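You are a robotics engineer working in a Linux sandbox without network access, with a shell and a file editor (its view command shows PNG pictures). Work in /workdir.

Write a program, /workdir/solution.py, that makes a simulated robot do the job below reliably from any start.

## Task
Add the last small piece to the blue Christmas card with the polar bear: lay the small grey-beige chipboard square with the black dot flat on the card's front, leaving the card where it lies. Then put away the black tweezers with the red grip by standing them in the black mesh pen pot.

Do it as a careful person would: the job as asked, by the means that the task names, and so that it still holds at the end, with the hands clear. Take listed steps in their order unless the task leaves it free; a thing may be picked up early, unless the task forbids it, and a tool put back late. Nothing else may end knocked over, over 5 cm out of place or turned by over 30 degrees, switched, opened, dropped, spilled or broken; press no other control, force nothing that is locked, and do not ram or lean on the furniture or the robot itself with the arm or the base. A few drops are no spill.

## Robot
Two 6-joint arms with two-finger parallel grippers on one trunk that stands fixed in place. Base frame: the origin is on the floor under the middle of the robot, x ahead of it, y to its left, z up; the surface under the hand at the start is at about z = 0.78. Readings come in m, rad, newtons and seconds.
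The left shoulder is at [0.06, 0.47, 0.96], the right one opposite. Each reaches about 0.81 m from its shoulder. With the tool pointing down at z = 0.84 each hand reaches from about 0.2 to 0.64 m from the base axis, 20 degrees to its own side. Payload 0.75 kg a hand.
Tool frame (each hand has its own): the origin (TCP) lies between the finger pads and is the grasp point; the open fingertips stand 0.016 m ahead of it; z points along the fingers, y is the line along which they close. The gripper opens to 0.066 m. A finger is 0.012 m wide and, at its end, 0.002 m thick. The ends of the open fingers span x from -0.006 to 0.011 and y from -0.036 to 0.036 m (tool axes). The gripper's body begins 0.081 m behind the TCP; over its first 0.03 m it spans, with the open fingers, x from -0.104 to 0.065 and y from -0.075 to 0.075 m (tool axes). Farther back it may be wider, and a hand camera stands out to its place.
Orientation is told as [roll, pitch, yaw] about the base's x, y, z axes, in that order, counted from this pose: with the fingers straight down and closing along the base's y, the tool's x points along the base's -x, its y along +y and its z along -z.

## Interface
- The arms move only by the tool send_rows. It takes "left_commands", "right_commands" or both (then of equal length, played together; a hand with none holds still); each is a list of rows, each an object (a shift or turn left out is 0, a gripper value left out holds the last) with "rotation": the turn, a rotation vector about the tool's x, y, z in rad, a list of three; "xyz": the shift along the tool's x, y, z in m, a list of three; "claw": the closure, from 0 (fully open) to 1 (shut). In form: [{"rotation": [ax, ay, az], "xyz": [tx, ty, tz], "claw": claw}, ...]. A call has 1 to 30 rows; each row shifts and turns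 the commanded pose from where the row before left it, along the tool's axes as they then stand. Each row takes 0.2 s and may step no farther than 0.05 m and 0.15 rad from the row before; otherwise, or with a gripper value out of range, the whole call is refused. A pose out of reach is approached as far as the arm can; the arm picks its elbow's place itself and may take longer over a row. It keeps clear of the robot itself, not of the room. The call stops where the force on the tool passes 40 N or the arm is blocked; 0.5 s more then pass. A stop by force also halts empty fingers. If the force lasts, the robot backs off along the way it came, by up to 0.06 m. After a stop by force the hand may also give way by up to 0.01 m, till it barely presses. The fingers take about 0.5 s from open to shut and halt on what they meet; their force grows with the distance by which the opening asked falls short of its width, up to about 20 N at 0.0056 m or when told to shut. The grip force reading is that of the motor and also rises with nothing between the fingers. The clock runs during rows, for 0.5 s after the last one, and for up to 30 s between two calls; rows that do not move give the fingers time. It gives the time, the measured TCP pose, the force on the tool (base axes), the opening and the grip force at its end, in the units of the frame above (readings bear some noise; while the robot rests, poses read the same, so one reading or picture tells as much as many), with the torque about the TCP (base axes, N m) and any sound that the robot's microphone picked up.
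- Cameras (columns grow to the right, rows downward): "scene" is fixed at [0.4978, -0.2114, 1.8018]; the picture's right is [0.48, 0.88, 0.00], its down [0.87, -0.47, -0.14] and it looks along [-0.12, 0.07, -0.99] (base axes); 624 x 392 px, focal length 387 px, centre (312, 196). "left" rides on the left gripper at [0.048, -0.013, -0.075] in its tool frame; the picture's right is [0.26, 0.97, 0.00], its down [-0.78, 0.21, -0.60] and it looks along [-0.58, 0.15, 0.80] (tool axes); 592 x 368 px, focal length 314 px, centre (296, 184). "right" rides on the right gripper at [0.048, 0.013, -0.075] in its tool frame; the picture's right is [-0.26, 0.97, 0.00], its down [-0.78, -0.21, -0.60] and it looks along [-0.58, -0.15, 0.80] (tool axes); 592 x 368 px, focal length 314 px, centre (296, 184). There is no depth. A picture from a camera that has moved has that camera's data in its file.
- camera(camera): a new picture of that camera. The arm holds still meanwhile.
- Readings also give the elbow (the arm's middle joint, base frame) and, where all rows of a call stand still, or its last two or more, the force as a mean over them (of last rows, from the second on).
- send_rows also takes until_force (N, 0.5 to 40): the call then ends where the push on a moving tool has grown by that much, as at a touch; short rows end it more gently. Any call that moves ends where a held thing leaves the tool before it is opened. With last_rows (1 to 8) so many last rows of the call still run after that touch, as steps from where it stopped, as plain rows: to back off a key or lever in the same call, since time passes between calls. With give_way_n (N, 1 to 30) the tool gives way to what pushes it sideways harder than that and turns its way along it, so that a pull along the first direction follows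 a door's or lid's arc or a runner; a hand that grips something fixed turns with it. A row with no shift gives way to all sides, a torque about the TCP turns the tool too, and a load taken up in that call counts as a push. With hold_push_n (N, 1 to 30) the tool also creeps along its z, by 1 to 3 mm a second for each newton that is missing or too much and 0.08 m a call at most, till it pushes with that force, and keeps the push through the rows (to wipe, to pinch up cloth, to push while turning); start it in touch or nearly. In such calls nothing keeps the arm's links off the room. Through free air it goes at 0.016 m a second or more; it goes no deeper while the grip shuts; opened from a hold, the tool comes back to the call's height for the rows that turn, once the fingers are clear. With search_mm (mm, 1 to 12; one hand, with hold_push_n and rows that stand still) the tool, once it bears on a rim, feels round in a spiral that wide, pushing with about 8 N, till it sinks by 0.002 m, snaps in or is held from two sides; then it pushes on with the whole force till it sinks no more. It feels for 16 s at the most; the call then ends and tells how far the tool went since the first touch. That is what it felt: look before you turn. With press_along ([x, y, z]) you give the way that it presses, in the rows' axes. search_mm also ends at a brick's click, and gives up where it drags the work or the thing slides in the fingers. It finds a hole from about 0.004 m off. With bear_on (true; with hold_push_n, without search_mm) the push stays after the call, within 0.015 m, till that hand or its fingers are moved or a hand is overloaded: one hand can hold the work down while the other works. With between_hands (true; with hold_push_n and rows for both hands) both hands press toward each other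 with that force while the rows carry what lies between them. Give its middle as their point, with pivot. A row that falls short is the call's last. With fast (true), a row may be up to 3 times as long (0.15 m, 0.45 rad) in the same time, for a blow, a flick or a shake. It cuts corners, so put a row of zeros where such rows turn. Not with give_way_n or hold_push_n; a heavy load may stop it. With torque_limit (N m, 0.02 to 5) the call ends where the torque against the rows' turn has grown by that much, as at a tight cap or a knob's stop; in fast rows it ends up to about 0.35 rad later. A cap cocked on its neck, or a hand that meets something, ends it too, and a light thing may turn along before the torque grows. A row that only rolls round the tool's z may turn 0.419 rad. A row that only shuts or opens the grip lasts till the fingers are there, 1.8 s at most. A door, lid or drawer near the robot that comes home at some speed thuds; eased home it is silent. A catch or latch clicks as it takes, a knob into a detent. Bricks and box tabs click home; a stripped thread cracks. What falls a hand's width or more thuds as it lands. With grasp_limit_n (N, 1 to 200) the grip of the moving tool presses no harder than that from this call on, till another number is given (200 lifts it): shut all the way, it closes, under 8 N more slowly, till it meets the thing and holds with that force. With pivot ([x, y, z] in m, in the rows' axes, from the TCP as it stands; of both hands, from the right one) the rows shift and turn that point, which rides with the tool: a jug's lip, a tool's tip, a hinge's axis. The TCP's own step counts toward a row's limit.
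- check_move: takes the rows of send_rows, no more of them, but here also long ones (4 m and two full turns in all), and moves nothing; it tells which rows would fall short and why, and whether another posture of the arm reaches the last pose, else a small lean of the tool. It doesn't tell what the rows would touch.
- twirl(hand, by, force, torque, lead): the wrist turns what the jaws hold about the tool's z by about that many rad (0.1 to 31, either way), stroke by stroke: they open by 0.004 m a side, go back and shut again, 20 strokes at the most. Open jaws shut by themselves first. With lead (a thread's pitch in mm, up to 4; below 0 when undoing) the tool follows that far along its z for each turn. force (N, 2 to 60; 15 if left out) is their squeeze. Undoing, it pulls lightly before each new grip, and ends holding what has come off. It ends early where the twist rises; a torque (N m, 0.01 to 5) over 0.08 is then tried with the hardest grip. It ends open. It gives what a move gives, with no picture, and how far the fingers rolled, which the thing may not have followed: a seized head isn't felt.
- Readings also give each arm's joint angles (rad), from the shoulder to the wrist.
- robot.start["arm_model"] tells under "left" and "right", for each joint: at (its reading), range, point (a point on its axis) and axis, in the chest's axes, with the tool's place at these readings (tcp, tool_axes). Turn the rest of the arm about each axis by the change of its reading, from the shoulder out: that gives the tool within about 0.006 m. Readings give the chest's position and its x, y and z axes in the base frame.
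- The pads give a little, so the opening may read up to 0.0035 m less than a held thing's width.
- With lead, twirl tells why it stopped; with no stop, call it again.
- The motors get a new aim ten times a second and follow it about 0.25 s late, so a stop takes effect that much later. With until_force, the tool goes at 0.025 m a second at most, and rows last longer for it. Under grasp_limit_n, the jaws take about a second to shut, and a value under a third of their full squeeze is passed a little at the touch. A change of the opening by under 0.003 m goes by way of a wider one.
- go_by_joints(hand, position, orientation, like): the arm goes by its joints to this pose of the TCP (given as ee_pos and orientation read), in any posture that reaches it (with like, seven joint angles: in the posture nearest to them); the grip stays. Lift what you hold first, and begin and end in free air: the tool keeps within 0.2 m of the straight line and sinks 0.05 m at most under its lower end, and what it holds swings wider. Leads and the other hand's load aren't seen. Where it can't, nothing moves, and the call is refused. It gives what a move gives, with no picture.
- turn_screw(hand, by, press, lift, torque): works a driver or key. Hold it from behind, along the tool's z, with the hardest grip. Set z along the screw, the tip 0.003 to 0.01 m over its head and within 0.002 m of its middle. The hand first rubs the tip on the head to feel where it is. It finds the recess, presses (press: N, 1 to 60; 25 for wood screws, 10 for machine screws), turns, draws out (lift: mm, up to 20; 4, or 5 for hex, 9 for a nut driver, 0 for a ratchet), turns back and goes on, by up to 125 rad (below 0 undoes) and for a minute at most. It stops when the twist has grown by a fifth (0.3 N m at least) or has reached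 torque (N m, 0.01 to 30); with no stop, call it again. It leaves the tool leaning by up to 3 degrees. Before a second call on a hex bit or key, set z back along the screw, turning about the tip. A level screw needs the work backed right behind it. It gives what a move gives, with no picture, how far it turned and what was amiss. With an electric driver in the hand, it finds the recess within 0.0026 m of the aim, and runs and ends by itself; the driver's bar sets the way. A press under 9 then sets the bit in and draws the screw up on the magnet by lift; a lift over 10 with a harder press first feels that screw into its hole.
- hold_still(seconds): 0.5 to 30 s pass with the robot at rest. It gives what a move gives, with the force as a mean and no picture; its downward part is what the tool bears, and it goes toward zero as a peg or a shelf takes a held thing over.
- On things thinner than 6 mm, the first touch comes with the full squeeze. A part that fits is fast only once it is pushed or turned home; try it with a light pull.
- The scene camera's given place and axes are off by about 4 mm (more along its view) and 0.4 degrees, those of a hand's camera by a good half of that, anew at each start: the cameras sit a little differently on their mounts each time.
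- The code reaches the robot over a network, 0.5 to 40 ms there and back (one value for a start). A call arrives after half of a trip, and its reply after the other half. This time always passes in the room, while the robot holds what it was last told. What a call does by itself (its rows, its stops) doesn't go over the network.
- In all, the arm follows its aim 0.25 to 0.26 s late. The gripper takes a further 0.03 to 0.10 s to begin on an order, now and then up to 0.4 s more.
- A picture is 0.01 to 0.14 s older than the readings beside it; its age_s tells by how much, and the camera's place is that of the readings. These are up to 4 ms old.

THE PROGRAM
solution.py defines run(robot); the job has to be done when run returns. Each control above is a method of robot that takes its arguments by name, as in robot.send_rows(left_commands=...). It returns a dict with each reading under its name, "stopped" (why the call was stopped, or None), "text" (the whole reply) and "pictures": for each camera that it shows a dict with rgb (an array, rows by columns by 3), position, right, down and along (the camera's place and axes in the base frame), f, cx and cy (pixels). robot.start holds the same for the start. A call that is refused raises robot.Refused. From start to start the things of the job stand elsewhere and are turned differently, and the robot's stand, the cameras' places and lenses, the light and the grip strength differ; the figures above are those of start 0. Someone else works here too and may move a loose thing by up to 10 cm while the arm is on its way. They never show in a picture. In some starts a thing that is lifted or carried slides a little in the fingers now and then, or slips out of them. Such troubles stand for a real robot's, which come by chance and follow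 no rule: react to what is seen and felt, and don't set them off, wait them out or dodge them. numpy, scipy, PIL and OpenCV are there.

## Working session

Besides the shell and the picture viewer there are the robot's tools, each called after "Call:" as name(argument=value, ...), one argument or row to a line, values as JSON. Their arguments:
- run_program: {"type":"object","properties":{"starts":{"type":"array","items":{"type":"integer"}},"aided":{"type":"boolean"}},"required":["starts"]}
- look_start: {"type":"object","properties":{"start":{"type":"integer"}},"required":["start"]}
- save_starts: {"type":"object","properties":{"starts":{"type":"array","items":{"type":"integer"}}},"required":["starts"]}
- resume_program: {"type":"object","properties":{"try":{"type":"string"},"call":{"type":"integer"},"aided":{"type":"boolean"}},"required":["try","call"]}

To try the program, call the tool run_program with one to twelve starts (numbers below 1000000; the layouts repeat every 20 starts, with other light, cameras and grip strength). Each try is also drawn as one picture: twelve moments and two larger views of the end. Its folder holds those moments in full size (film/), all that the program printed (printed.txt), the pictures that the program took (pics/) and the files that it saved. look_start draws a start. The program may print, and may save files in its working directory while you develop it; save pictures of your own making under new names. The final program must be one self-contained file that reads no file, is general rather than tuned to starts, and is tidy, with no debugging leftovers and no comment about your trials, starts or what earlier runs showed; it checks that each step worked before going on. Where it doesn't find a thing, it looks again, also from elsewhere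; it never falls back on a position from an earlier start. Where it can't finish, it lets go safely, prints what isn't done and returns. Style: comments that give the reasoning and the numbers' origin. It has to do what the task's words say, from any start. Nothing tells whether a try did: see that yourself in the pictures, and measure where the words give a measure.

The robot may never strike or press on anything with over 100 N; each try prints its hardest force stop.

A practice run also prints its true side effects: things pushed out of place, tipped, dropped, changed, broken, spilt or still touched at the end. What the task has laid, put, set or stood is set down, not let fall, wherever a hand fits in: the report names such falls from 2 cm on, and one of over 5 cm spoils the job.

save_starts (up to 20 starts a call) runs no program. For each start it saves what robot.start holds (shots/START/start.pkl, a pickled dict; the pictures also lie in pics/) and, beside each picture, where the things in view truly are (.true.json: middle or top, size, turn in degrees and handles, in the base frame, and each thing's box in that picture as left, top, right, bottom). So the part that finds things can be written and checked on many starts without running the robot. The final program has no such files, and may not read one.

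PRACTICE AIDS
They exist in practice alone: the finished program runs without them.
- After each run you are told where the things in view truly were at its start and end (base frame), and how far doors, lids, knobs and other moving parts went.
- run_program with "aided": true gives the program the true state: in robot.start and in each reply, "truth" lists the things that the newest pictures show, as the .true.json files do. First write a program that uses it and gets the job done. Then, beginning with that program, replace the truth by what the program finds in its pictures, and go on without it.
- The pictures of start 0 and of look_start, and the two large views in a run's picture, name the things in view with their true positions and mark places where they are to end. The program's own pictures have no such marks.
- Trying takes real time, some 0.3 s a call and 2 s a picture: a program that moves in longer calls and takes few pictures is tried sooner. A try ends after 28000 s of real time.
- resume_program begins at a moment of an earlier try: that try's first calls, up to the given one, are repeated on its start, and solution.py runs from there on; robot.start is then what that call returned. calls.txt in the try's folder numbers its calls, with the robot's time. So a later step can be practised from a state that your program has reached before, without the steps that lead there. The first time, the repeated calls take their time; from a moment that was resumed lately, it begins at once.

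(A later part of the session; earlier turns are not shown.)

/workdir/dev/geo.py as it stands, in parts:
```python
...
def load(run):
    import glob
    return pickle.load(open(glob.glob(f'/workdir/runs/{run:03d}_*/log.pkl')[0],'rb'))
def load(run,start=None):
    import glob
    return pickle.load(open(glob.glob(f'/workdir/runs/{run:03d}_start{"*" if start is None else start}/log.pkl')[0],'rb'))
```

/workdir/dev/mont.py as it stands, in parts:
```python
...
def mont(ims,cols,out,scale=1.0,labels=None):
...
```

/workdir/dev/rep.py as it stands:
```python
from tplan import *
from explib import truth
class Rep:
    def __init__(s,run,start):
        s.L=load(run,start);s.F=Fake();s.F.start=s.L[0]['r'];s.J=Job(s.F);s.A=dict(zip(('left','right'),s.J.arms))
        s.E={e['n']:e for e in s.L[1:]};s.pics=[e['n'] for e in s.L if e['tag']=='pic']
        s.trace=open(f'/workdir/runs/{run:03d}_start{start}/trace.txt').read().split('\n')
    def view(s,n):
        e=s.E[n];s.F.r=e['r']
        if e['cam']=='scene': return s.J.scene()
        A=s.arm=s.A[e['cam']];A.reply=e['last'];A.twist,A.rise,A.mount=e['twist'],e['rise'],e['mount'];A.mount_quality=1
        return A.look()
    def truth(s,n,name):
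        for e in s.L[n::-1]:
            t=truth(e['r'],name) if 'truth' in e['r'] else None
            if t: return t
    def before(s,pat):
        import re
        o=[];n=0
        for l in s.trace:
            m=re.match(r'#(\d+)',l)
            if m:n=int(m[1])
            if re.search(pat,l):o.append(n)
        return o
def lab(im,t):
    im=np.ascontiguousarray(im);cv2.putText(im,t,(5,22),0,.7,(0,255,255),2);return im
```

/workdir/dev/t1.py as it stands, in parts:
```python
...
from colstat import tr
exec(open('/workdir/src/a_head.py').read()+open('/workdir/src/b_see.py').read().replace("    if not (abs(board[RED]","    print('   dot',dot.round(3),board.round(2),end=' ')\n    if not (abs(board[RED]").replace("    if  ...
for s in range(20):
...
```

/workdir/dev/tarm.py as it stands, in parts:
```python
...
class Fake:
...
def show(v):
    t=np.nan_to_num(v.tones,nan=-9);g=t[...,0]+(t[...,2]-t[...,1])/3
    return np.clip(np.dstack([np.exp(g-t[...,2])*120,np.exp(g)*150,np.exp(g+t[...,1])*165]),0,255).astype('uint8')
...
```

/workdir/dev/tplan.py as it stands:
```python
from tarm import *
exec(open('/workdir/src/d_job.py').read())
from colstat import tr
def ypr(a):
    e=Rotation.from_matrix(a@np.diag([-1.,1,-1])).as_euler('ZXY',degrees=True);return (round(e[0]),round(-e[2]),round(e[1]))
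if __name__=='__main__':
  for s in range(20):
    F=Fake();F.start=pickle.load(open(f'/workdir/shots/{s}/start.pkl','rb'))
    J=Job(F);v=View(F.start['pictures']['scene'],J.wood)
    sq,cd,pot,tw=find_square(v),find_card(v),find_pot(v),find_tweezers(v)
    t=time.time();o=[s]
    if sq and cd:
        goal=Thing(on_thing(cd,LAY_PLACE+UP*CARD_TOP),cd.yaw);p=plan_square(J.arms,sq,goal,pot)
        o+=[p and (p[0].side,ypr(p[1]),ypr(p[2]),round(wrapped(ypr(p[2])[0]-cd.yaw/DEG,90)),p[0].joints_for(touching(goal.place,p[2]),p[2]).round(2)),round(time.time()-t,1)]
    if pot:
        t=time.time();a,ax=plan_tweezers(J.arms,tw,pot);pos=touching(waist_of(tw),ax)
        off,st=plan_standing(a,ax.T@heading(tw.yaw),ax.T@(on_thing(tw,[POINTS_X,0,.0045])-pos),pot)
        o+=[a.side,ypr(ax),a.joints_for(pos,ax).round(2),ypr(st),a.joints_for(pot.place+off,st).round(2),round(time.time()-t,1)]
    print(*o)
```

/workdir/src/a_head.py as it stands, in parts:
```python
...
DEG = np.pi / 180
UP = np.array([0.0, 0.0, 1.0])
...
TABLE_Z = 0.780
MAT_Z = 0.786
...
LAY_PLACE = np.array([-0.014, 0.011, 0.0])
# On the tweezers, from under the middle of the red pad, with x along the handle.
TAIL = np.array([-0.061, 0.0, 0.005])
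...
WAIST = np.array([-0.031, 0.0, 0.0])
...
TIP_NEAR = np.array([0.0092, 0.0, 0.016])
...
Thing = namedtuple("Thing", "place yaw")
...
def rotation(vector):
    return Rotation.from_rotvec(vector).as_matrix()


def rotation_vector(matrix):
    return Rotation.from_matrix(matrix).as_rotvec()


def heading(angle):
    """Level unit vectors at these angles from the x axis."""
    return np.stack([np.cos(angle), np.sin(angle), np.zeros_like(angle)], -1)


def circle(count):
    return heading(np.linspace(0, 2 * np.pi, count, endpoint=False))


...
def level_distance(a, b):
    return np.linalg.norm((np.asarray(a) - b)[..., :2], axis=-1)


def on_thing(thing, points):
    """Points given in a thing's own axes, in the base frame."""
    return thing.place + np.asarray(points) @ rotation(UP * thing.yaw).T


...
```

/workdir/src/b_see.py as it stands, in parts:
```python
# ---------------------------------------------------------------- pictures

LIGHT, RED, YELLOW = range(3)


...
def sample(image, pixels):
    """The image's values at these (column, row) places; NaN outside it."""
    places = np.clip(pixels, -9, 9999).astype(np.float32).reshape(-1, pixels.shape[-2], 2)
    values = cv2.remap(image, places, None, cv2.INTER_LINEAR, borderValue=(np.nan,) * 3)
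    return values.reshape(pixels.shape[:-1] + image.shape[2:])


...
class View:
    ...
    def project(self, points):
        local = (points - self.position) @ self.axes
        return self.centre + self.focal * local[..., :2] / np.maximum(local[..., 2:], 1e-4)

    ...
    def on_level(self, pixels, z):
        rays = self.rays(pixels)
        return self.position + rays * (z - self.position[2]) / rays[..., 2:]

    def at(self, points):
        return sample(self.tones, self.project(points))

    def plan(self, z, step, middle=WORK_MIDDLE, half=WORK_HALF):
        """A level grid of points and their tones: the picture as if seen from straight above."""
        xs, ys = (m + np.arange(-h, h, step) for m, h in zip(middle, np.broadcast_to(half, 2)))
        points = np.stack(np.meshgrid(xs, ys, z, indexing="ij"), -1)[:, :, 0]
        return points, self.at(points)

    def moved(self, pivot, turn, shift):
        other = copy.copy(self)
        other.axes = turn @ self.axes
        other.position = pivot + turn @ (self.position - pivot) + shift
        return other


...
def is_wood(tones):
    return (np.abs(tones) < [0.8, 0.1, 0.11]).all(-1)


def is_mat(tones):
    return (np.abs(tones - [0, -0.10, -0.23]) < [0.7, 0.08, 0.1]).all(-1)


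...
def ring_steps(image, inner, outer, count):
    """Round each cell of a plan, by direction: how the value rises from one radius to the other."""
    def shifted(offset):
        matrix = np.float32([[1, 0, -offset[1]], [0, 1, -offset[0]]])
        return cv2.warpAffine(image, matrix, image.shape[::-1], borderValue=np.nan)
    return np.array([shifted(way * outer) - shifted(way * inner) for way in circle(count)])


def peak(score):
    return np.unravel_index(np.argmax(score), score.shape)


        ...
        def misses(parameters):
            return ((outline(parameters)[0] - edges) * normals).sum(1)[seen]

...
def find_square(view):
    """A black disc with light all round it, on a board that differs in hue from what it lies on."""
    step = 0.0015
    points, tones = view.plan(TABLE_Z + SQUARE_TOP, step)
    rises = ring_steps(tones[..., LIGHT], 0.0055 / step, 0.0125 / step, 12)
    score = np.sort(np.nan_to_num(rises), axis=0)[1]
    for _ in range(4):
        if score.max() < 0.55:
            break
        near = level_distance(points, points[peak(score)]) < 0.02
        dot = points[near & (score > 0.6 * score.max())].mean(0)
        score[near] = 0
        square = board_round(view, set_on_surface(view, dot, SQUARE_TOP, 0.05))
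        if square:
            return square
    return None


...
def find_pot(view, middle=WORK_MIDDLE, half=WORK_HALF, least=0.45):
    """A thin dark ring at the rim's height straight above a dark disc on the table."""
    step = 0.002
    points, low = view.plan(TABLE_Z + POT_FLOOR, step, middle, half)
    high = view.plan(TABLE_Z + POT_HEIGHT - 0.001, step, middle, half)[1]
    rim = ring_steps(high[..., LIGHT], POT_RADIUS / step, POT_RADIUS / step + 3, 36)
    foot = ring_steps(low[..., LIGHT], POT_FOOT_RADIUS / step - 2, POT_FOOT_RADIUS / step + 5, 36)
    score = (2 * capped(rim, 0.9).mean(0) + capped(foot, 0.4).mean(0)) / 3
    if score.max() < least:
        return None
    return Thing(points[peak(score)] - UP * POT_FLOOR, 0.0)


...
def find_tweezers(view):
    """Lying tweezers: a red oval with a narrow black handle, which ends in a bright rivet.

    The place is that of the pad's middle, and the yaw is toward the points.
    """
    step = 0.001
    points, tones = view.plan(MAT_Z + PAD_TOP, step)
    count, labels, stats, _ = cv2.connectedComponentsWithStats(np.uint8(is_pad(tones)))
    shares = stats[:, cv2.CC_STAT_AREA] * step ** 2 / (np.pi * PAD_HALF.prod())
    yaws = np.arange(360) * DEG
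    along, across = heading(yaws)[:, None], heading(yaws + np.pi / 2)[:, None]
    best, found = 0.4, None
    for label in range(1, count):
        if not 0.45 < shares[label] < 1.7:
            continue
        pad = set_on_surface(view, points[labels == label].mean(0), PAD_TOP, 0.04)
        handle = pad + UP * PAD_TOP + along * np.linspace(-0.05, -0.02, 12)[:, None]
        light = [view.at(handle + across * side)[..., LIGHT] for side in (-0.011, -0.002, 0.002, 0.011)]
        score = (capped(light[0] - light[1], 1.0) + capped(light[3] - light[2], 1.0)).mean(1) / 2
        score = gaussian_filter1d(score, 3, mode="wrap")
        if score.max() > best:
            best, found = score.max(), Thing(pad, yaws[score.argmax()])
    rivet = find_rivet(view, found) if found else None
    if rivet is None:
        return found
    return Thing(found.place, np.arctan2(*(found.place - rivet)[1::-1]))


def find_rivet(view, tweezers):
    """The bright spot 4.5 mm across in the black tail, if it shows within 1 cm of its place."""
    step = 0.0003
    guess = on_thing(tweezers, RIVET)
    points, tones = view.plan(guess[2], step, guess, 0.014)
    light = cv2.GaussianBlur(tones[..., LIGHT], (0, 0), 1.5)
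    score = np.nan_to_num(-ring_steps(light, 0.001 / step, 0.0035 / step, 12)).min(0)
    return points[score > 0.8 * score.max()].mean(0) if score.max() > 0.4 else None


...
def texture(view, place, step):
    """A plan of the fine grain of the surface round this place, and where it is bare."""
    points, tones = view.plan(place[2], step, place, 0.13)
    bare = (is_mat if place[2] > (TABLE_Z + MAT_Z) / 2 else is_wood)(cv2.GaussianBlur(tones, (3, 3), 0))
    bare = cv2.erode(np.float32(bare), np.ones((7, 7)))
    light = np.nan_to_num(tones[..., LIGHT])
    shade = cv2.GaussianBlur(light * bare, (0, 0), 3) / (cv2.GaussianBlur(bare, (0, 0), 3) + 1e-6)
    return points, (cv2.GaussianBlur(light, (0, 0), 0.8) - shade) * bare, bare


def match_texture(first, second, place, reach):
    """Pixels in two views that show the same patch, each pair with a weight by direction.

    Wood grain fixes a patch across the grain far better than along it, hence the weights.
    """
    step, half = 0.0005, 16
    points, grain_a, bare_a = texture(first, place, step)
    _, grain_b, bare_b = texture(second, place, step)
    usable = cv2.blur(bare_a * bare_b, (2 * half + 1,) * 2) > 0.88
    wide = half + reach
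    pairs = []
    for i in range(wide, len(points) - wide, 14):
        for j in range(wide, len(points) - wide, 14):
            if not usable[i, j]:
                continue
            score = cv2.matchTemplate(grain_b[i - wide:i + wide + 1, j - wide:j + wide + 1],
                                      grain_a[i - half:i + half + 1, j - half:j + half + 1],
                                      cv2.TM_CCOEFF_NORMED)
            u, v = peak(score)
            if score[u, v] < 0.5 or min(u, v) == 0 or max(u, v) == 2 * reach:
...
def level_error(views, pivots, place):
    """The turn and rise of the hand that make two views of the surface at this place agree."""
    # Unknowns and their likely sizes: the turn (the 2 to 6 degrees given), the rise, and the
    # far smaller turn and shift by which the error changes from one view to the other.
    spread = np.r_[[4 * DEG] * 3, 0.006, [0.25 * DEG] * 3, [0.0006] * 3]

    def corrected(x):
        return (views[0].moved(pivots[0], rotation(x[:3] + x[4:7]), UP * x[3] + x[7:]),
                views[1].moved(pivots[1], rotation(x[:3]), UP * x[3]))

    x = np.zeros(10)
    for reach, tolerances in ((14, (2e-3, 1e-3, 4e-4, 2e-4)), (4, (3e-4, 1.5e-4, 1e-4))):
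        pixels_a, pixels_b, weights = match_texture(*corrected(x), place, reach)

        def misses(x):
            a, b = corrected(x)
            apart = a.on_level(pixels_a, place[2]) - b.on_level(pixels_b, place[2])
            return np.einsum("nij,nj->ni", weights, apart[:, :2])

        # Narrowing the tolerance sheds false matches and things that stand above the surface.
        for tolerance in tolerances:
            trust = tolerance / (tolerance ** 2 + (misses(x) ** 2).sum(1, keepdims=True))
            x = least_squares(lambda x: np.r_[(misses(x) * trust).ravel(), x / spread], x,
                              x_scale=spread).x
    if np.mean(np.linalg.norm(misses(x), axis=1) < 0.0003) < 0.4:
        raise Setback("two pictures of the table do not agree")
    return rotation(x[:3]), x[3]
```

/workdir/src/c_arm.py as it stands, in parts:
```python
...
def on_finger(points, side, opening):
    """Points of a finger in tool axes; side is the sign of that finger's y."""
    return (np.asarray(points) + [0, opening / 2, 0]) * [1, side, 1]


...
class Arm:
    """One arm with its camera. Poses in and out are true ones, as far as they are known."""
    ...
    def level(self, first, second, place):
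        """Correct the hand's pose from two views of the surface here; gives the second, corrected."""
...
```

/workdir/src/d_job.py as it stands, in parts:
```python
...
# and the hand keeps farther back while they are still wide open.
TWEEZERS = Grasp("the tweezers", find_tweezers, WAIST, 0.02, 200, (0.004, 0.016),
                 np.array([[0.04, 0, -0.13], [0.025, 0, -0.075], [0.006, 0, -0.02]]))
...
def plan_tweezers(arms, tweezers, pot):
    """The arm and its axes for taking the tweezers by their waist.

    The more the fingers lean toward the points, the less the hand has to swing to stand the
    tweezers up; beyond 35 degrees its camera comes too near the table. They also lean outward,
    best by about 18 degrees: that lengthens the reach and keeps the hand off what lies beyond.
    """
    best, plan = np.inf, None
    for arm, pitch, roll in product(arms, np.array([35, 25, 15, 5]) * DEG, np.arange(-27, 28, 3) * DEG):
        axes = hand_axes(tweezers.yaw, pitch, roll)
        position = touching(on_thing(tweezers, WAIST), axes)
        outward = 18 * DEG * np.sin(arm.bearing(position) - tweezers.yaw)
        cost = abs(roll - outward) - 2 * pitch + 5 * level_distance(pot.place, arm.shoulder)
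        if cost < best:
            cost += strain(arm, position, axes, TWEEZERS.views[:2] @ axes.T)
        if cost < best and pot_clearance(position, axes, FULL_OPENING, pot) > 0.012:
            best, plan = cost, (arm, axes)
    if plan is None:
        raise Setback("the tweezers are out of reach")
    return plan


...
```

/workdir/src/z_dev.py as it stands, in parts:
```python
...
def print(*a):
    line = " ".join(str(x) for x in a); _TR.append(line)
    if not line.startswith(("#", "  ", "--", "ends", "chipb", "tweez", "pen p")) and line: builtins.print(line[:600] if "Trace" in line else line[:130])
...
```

View /tmp/a.png

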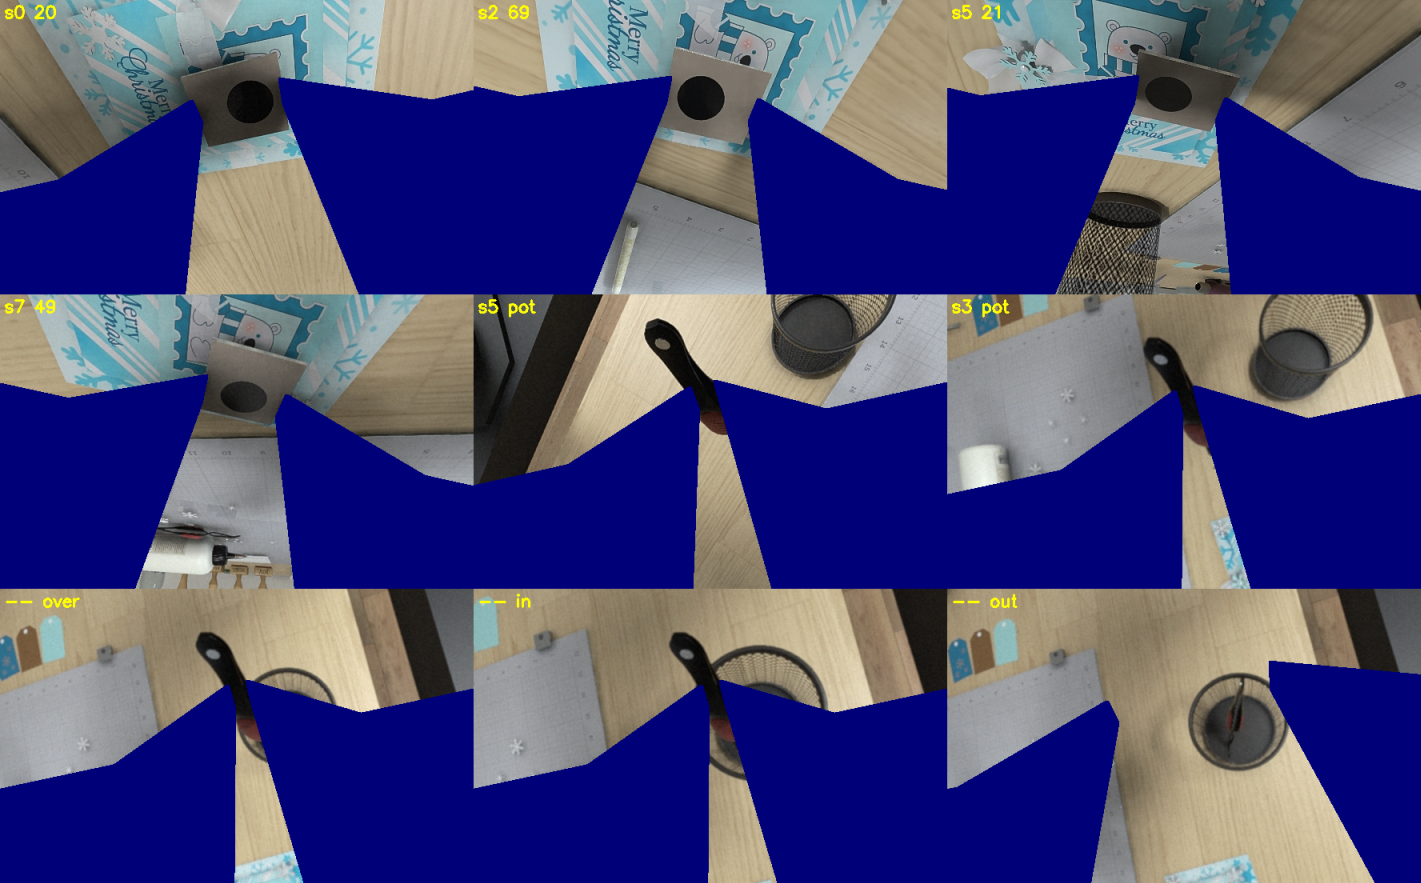

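```bash
cd /workdir/dev; cat > t4.py <<'E'
from rep import *
ims=[]
for run,s,n,w in ((5,0,109,12.2),(5,1,69,12.5),(5,2,90,8.3),(5,3,52,0),(5,5,78,10.3),(5,7,99,10.7)):
    R=Rep(run,s);v=R.view(n);A=R.arm;p,ax=v.hand
    tips=np.array([p+ax@on_finger(TIP_NEAR,k,A.opening) for k in (-1,1)])
    dz=MAT_Z+0.0012-tips[:,2].min();v=v.moved(p,np.eye(3),UP*dz);tips+=UP*dz
    t=find_tweezers(v);r=t and find_rivet(v,t)
    if r is not None: print(s,w,round(dz*1e3,1),'pad-rivet',round(level_distance(t.place,r)*1e3,1),'tips from rivet',((tips-r)@rotation(UP*t.yaw)*1e3).round(1).tolist())
    else: print(s,w,t)
for s in (1,7):
    L=load(3,s);F=Fake();F.start=L[0]['r'];A=Arm(F,'right');E=[e for e in L if e['tag']=='pic' and e['cam']=='right']
    def look(i): F.r=E[i]['r'];A.reply=E[i]['last'];return A.look()
    v=A.level(look(5),look(6),find_tweezers(look(5)).place);t=find_tweezers(v)
    g=np.mgrid[-.035:.03:.00015,-.075:.07:.00015].transpose(1,2,0)
    for z in (.007,):
        P=on_thing(t,np.dstack([g[...,1],-g[...,0],np.full(g.shape[:2],z)]))
        im=np.nan_to_num(sample(np.float32(E[6]['r']['pictures']['right']['rgb']),v.project(P)))[...,::-1];im=np.ascontiguousarray((255*(im/255)**.6).astype('uint8'))
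        for u in range(-70,70,10): x=int((u+75)/.15);cv2.line(im,(x,400),(x,430),(0,255,255));cv2.putText(im,str(u),(x+2,425),0,.45,(0,255,255))
        ims.append(im)
mont(ims,1,'/tmp/a.png',1)
E
python3 t4.py
```

```text
0 12.2 -2.6 pad-rivet 62.4 tips from rivet [[37.3, -11.3, -2.1], [37.9, 7.3, -7.3]]
1 12.5 -5.2 pad-rivet 60.2 tips from rivet [[36.5, -11.6, -1.8], [37.8, 7.7, -7.3]]
2 8.3 -0.6 pad-rivet 60.1 tips from rivet [[28.2, -11.7, -2.0], [28.1, 7.6, -7.3]]
3 0 -1.3 pad-rivet 59.7 tips from rivet [[26.1, -14.1, -2.0], [26.4, 5.0, -7.3]]
5 10.3 -2.7 pad-rivet 58.1 tips from rivet [[30.0, -12.9, -1.9], [31.0, 6.3, -7.3]]
7 10.7 -2.8 pad-rivet 59.9 tips from rivet [[31.6, -12.9, -0.8], [32.1, 6.6, -7.3]]
```

View /tmp/a.png

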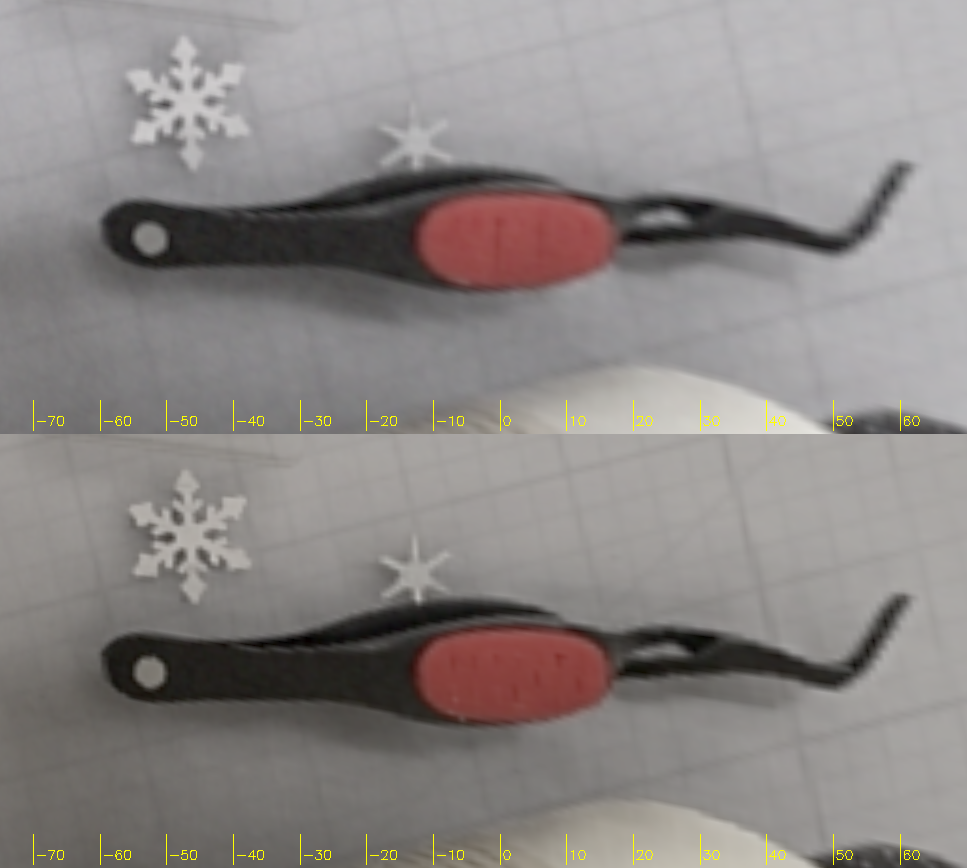

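```bash
cd /workdir/dev; cat > t5.py <<'E'
from rep import *
import rep,tplan,tarm
ims=[]
R=Rep(5,3)
for n in (6,8,11):
    v=R.view(n);print(n,find_square(v));ims.append(lab(show(v),f's3 {n}'))
v=R.view(11);sq=np.array([.383,.049,.781])
pts,tones=v.plan(.781,.0015);rises=ring_steps(tones[...,LIGHT],.0055/.0015,.0125/.0015,12);sc=np.sort(np.nan_to_num(rises),axis=0)[1];d=pts[peak(sc)];print(sc.max(),d,np.nanmedian(v.at(d+circle(24)*.012),0),np.nanmedian(v.at(d+circle(24)*.003),0),np.nanmedian(v.at(d+circle(24)*.035),0))
R=Rep(5,1)
for n in R.before('r level'):
    a=[k for k in R.pics if k<n][-1]
    v1=R.view(a);v2=R.view(n);t=find_tweezers(v1);print(a,n,t)
    try: turn,rise=level_error((v1,v2),(v1.hand[0],v2.hand[0]),t.place);print(rotation_vector(turn)/DEG,rise)
    except Setback as e: print(e)
    for reach in (14,24): print(len(list(match_texture(v1,v2,t.place,reach))[0]))
ims+= [lab(show(v1),'s1'),lab(show(v2),'s1')]
ims.append(np.clip(128+1500*np.hstack([texture(v,t.place,.0005)[1] for v in (v1,v2)]),0,255).astype('uint8')[::2,::2])
mont(ims,3,'/tmp/a.png',.8)
E
python3 t5.py
```

```text
6 Thing(place=array([0.38536838, 0.05757836, 0.78      ]), yaw=np.float64(6.207639994381034))
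8 Thing(place=array([0.38270597, 0.05557151, 0.78      ]), yaw=np.float64(6.2041613351722145))
11 None
0.3448395 [0.382  0.0555 0.781 ] [-0.5166194  -0.05402764 -0.16042268] [-0.87023044 -0.15815607 -0.26278096] [-0.01399416 -0.00421489 -0.00777043]
59 62 Thing(place=array([ 0.68615162, -0.20377256,  0.786     ]), yaw=np.float64(1.3623291765327126))
[ 3.38398903  4.43932232 -0.33518441] 0.004597621205113093
258
308
88 90 Thing(place=array([ 0.68830435, -0.20637154,  0.786     ]), yaw=np.float64(1.4571769725342931))
two pictures of the table do not agree
247
280
96 98 Thing(place=array([ 0.6882619 , -0.20703571,  0.786     ]), yaw=np.float64(1.4555130941886645))
two pictures of the table do not agree
225
259
```

View /tmp/a.png

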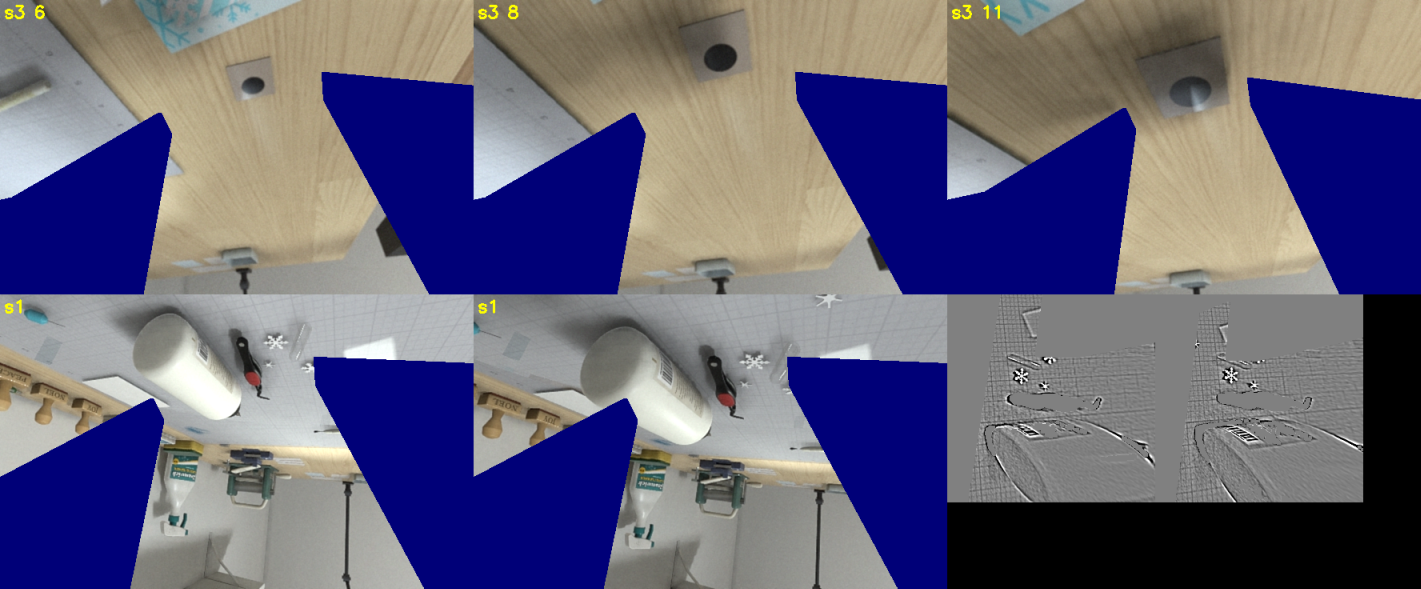

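```bash
cd /workdir; python3 - <<'E'
p='/workdir/src/a_head.py';s=open(p).read()
a=s.index('# On the tweezers');b=s.index('POT_RADIUS')
s=s[:a]+'''# On the tweezers, from the surface under their 8 mm wide waist, with x along the handle.
TAIL = np.array([-0.027, 0.0, 0.005])
RIVET = np.array([-0.020, 0.0, 0.006])
PAD = np.array([0.034, 0.0, 0.010])
PAD_HALF = np.array([0.0145, 0.007])
POINTS = np.array([0.093, 0.0, 0.005])
'''+s[b:]
open(p,'w').write(s)
p='/workdir/src/b_see.py';s=open(p).read()
s=s.replace('''    rises = ring_steps(tones[..., LIGHT], 0.0055 / step, 0.0125 / step, 12)
    score = np.sort(np.nan_to_num(rises), axis=0)[1]
    for _ in range(4):
        if score.max() < 0.55:''','''    # The dot is glossy: under a highlight it is hardly darker than the board, but still bluer.
    rises = ring_steps(tones @ np.float32([1, 2, 2]), 0.0055 / step, 0.0125 / step, 12)
    score = np.sort(np.nan_to_num(rises), axis=0)[2]
    for _ in range(6):
        if score.max() < 0.55:''')
s=s.replace('''    The place is that of the pad's middle, and the yaw is toward the points.''','''    The place is that of their waist, and the yaw is toward the points.''')
s=s.replace("PAD_TOP","PAD[2]")
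s=s.replace("best, found = score.max(), Thing(pad, yaws[score.argmax()])","best, yaw = score.max(), yaws[score.argmax()]\n            found = Thing(pad - PAD[0] * heading(yaw), yaw)")
s=s.replace('''    return Thing(found.place, np.arctan2(*(found.place - rivet)[1::-1]))''','''    yaw = np.arctan2(*(on_thing(found, PAD) - rivet)[1::-1])
    return Thing(on_thing(Thing(rivet, yaw), -RIVET), yaw)''')
s=s.replace("view.plan(guess[2], step, guess, 0.014)","view.plan(guess[2], step, guess, 0.018)").replace("within 1 cm of its place","within 14 mm of its place")
open(p,'w').write(s)
p='/workdir/src/d_job.py';s=open(p).read()
s=s.replace("find_tweezers, WAIST,","find_tweezers, np.zeros(3),").replace("on_thing(tweezers, WAIST)","tweezers.place")
open(p,'w').write(s)
E
cd dev; cat > t6.py <<'E'
from rep import *
ims=[]
for run,s in ((5,1),(5,2),(5,0),(5,7)):
    R=Rep(run,s);n=R.before('r level')[-1 if s!=0 else -1];v=R.view(n);t=find_tweezers(v)
    tn=cv2.GaussianBlur(np.nan_to_num(v.plan(.786,.001,t.place,.13)[1]),(0,0),1.5)
    ims+= [cv2.applyColorMap(np.clip((tn[...,k]-c)*g+128,0,255).astype('uint8'),cv2.COLORMAP_JET) for k,c,g in ((1,-.1,1280),(2,-.23,1280))]
mont(ims,4,'/tmp/a.png',1.1)
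E
python3 t6.py
```

```text
(no output)
```

View /tmp/a.png

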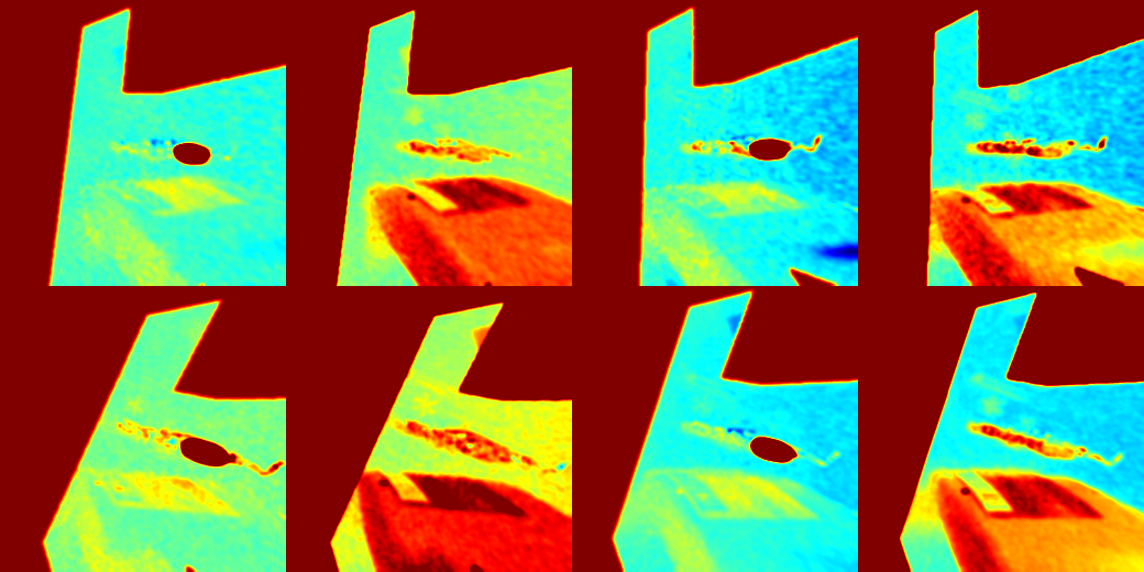

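```bash
cd /workdir; python3 - <<'E'
p='/workdir/src/b_see.py';s=open(p).read()
s=s.replace('''    bare = (is_mat if place[2] > (TABLE_Z + MAT_Z) / 2 else is_wood)(cv2.GaussianBlur(tones, (3, 3), 0))
    bare = cv2.erode''','''    smooth = cv2.GaussianBlur(tones, (7, 7), 0)
    bare = is_wood(smooth)
    if place[2] == MAT_Z:
        # White things on the mat are yellower than it by 0.06 or more.
        bare = is_mat(smooth)
        bare &= smooth[..., YELLOW] < np.percentile(smooth[bare, YELLOW], 15) + 0.05
    bare = cv2.erode''')
s=s.replace('''    if np.mean(np.linalg.norm(misses(x), axis=1) < 0.0003) < 0.4:''','''    DEBUG.append((len(weights), np.sum(np.linalg.norm(misses(x), axis=1) < 0.0003)))
    if np.mean(np.linalg.norm(misses(x), axis=1) < 0.0003) < 0.4:''').replace("LIGHT, RED, YELLOW = range(3)","LIGHT, RED, YELLOW = range(3)\nDEBUG = []")
open(p,'w').write(s)
E
cd dev; cat > t7.py <<'E'
from rep import *
from multiprocessing import Pool
def one(a):
    run,s=a;o=[]
    R=Rep(run,s)
    for n in R.before('r level'):
        a=[k for k in R.pics if k<n][-1]
        v1=R.view(a);v2=R.view(n);t=find_tweezers(v1)
        if t is None or t.place[0]<.55 or v1.hand[0][0]<.5: continue
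        try:
            turn,rise=level_error((v1,v2),(v1.hand[0],v2.hand[0]),t.place);r=((rotation_vector(turn)/DEG).round(1),round(rise*1e3,1))
            c=[v.moved(v.hand[0],turn,UP*rise) for v in (v1,v2)];ts=[find_tweezers(v) for v in c]
            r+=tuple((x.place[:2]*1e3).round(1) for x in ts if x)+tuple(round(x.yaw/DEG,1) for x in ts if x)
        except Setback as e: r=(e,)
        o.append(' '.join(map(str,(s,n,*DEBUG[-1],*r,R.truth(n,'tweezers')['centre'][:2]))))
    return '\n'.join(o)
cv2.setNumThreads(1)
print('\n'.join(Pool().map(one,[(5,s) for s in (0,1,2,3,5,7)])))
E
nproc; python3 t7.py
```

```text
2multiprocessing.pool.RemoteTraceback: 
"""
Traceback (most recent call last):
  File "/workdir/dev/t7.py", line 15, in one
    o.append(' '.join(map(str,(s,n,*DEBUG[-1],*r,R.truth(n,'tweezers')['centre'][:2]))))
                                    ~~~~~^^^^
IndexError: list index out of range
"""

The above exception was the direct cause of the following exception:

Traceback (most recent call last):
  File "/workdir/dev/t7.py", line 18, in <module>
    print('\n'.join(Pool().map(one,[(5,s) for s in (0,1,2,3,5,7)])))
                    ~~~~~~~~~~^^^^^^^^^^^^^^^^^^^^^^^^^^^^^^^^^^^^
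IndexError: list index out of range
```

```bash
cd /workdir/dev; sed -i 's/^DEBUG = \[\]/DEBUG = [(0, 0)]/' ../src/b_see.py; python3 t7.py; sed -i 's/(2 \* half + 1,) \* 2) > 0.88/(2 * half + 1,) * 2) > 0.7/; s/len(points) - wide, 14)/len(points) - wide, 10)/' ../src/b_see.py; echo; time python3 t7.py
```

```text
0 101 0 0 too little of the table's texture shows to level the hand [0.688, -0.189]
1 62 0 0 too little of the table's texture shows to level the hand [0.688, -0.189]
1 90 0 0 too little of the table's texture shows to level the hand [0.692, -0.188]
1 98 0 0 too little of the table's texture shows to level the hand [0.692, -0.188]
2 85 0 0 too little of the table's texture shows to level the hand [0.688, -0.189]
2 105 0 0 too little of the table's texture shows to level the hand [0.697, -0.178]
2 124 0 0 too little of the table's texture shows to level the hand [0.685, -0.177]
3 45 0 0 too little of the table's texture shows to level the hand [0.688, -0.189]
3 67 0 0 too little of the table's texture shows to level the hand [0.61, -0.256]
5 71 0 0 too little of the table's texture shows to level the hand [0.688, -0.189]
7 92 0 0 too little of the table's texture shows to level the hand [0.688, -0.139]

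0 101 0 0 too little of the table's texture shows to level the hand [0.688, -0.189]
1 62 0 0 too little of the table's texture shows to level the hand [0.688, -0.189]
1 90 0 0 too little of the table's texture shows to level the hand [0.692, -0.188]
1 98 0 0 too little of the table's texture shows to level the hand [0.692, -0.188]
2 85 0 0 too little of the table's texture shows to level the hand [0.688, -0.189]
2 105 0 0 too little of the table's texture shows to level the hand [0.697, -0.178]
2 124 0 0 too little of the table's texture shows to level the hand [0.685, -0.177]
3 45 0 0 too little of the table's texture shows to level the hand [0.688, -0.189]
3 67 0 0 too little of the table's texture shows to level the hand [0.61, -0.256]
5 71 0 0 too little of the table's texture shows to level the hand [0.688, -0.189]
7 92 0 0 too little of the table's texture shows to level the hand [0.688, -0.139]
real	0m2.103s
user	0m3.063s
sys	0m0.635s
```

```bash
cd /workdir/dev; sed -i 's/if place\[2\] == MAT_Z:/if place[2] > (TABLE_Z + MAT_Z) \/ 2:/' ../src/b_see.py; time python3 t7.py
```

```text
0 101 0 0 too little of the table's texture shows to level the hand [0.688, -0.189]
1 62 457 318 [ 3.5  4.5 -0.6] 4.2 [ 678.7 -217.2] [ 679.  -215.7] 77.7 78.0 [0.688, -0.189]
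1 90 366 222 [ 3.3  4.7 -2.5] 4.3 [ 686.7 -221.4] [ 687.4 -218.8] 81.4 81.6 [0.692, -0.188]
1 98 370 247 [ 3.3  4.1 -1.4] 4.1 [ 685.8 -220.2] [ 686.8 -217.9] 82.4 82.5 [0.692, -0.188]
2 85 312 233 [ 1.8  2.  -3.1] 3.1 [ 679.8 -215.7] [ 680.6 -214.6] 77.5 77.7 [0.688, -0.189]
2 105 259 198 [ 2.1  1.9 -2.5] 2.9 [ 688.1 -204.2] [ 689.3 -203.3] 78.1 78.2 [0.697, -0.178]
2 124 340 262 [ 2.2  2.2 -3.2] 3.3 [ 682. -203.] [ 682.8 -202.1] 86.1 86.4 [0.685, -0.177]
3 45 206 145 [-1.8  0.2  2.2] -0.8 [ 682.6 -220.7] [ 682.9 -219.6] 76.8 76.5 [0.688, -0.189]
3 67 364 153 [-1.3 -0.7  2.1] -0.4 [ 623.1 -285. ] [ 623.4 -283.5] 111.0 110.0 [0.61, -0.256]
5 71 324 287 [-2.  -0.8 -1.3] 2.4 [ 688.3 -219.8] [ 688.1 -220.8] 77.0 77.1 [0.688, -0.189]
7 92 424 369 [-0.8  0.4  1. ] 2.4 [ 681.5 -169.3] [ 682.4 -168.6] 77.9 77.9 [0.688, -0.139]
real	0m6.350s
user	0m11.085s
sys	0m0.966s
```

```bash
cd /workdir/dev; cat > t8.py <<'E'
from rep import *
R=Rep(5,0);n=101;a=[k for k in R.pics if k<n][-1]
v1=R.view(a);v2=R.view(n);t=find_tweezers(v1);print(t)
ims=[show(v1),show(v2)]
for v in (v1,v2):
    p,g,b=texture(v,t.place,.0005);ims.append(np.clip((128+1500*g)*b,0,255).astype('uint8'))
    tn=v.plan(.786,.001,t.place,.13)[1];print(np.nanpercentile(tn[...,2],[5,15,30,50]),np.nanpercentile(tn[...,1],[5,15,30,50,80]),is_mat(tn).sum(),is_wood(tn).sum(),R.arm.wood)
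mont(ims,2,'/tmp/a.png',.7)
E
python3 t8.py
```

```text
Thing(place=array([ 0.697459  , -0.21414278,  0.786     ]), yaw=np.float64(1.2764887985004754))
[-0.23399385 -0.22716343 -0.22004863 -0.21035362] [-0.11449931 -0.10996209 -0.10630584 -0.10222447 -0.09326114] 46733 68 [4.916404   0.15837128 0.18232486]
[-0.22817466 -0.22031857 -0.21142069 -0.19513407] [-0.11321623 -0.10876342 -0.10504696 -0.10053138 -0.08868125] 33259 207 [4.916404   0.15837128 0.18232486]
```

View /tmp/a.png

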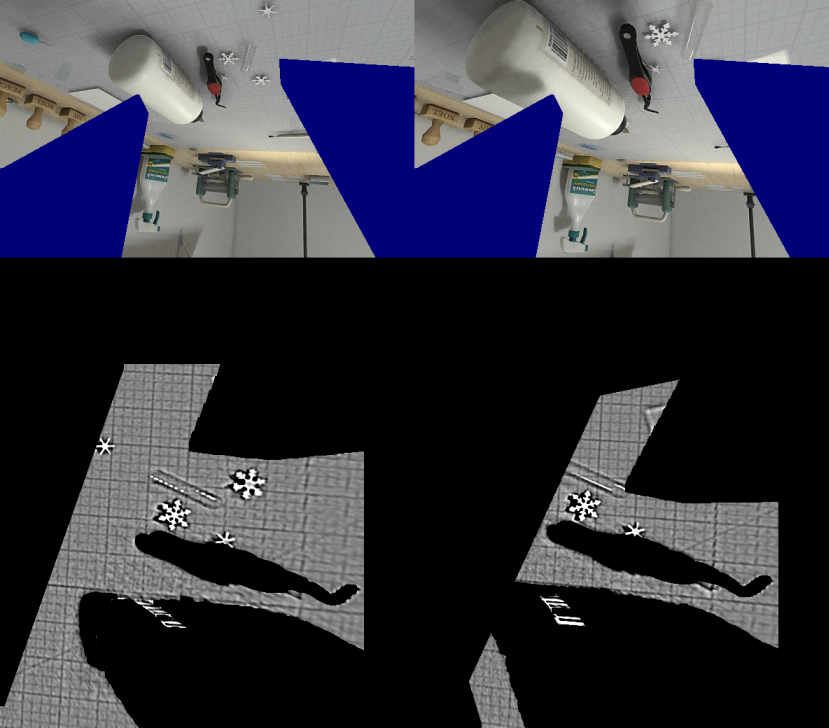

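```bash
cd /workdir/dev; cat > t8.py <<'E'
from rep import *
R=Rep(5,0);n=101;a=[k for k in R.pics if k<n][-1]
v1=R.view(a);v2=R.view(n);t=find_tweezers(v1);print(t,find_tweezers(v2));print([l[:170] for l in R.trace if l.startswith(('#9','#100','#101'))][-7:])
print([R.E[k]['r']['pictures']['right'].get('age_s') for k in (a,n)])
try:
  for reach in (14,):
    A,B,W=match_texture(v1,v2,t.place,reach);pa=v1.on_level(A,.786);d=(v2.on_level(B,.786)-pa)*1e3;print(len(A))
    print(np.c_[(pa-t.place)[:,:2]*1e3,d[:,:2]][::len(A)//24].round(1).tolist())
except Setback as e: print(e)
E
python3 t8.py
```

```text
Thing(place=array([ 0.697459  , -0.21414278,  0.786     ]), yaw=np.float64(1.2764887985004754)) Thing(place=array([ 0.69061238, -0.21809521,  0.786     ]), yaw=np.float64(1.2751901494578726))
['#95(1) t170.6 r set_opening  w65.9/0.1  ', '#97(1) t176.0 r move to [ 0.6141 -0.3574  0.93  ] err [1.4 2.3 2.5] deg [ 1.   0.2 -0.1] F [-19.3, -1.8, -0.1] w65.9/0.1  ', '#98(1) t177.3 r move to [ 0.6324 -0.3297  0.887 ] err [1.  1.5 2.7] deg [ 0.5 -0.3  0.1] F [-18.4, -1.8, 1.6] w65.9/0.2  ', '#99(1) t177.3 r look  w65.9/0.2  ', '#100(1) t179.2 r move to [ 0.6638 -0.2625  0.8518] err [1.7 2.  2.6] deg [ 0.5  0.1 -0.1] F [-20.0, -4.7, 2.9] w65.9/0.0  ', '#101(1) t179.2 r look  w65.9/0.0  ', '#101(0) t179.2 r level twist [-0.5  0.5  1.2] rise -2.5 w65.9/0.0  ']
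[0.042, 0.035]
217
[[-100.0, 5.0, -5.5, 4.5], [-75.0, -5.0, -5.5, 4.7], [-60.0, -15.0, -6.3, -2.0], [-55.0, -10.0, -6.4, -1.9], [-50.0, -5.0, -6.2, -2.0], [-45.0, 5.0, -6.4, -2.1], [-40.0, 5.0, -6.6, -2.6], [-30.0, -20.0, -6.5, -2.9], [-25.0, -5.0, -6.7, -3.2], [-20.0, -10.0, -6.7, -3.2], [-20.0, 45.0, -6.5, -2.8], [-15.0, 5.0, -6.7, -3.2], [-15.0, 50.0, -6.5, -2.4], [-15.0, 95.0, -6.7, -2.4], [-10.0, 55.0, -6.5, -2.3], [-10.0, 100.0, -6.6, -1.9], [-5.0, 75.0, -6.6, -2.3], [0.0, 60.0, -6.4, -2.4], [5.0, -35.0, -6.4, -2.1], [10.0, -40.0, -6.5, -1.9], [15.0, -35.0, -6.5, -2.1], [20.0, 105.0, -6.6, -1.5], [45.0, 105.0, -6.2, -1.7], [100.0, -80.0, 5.6, 4.6], [110.0, -65.0, 4.8, -2.2]]
```

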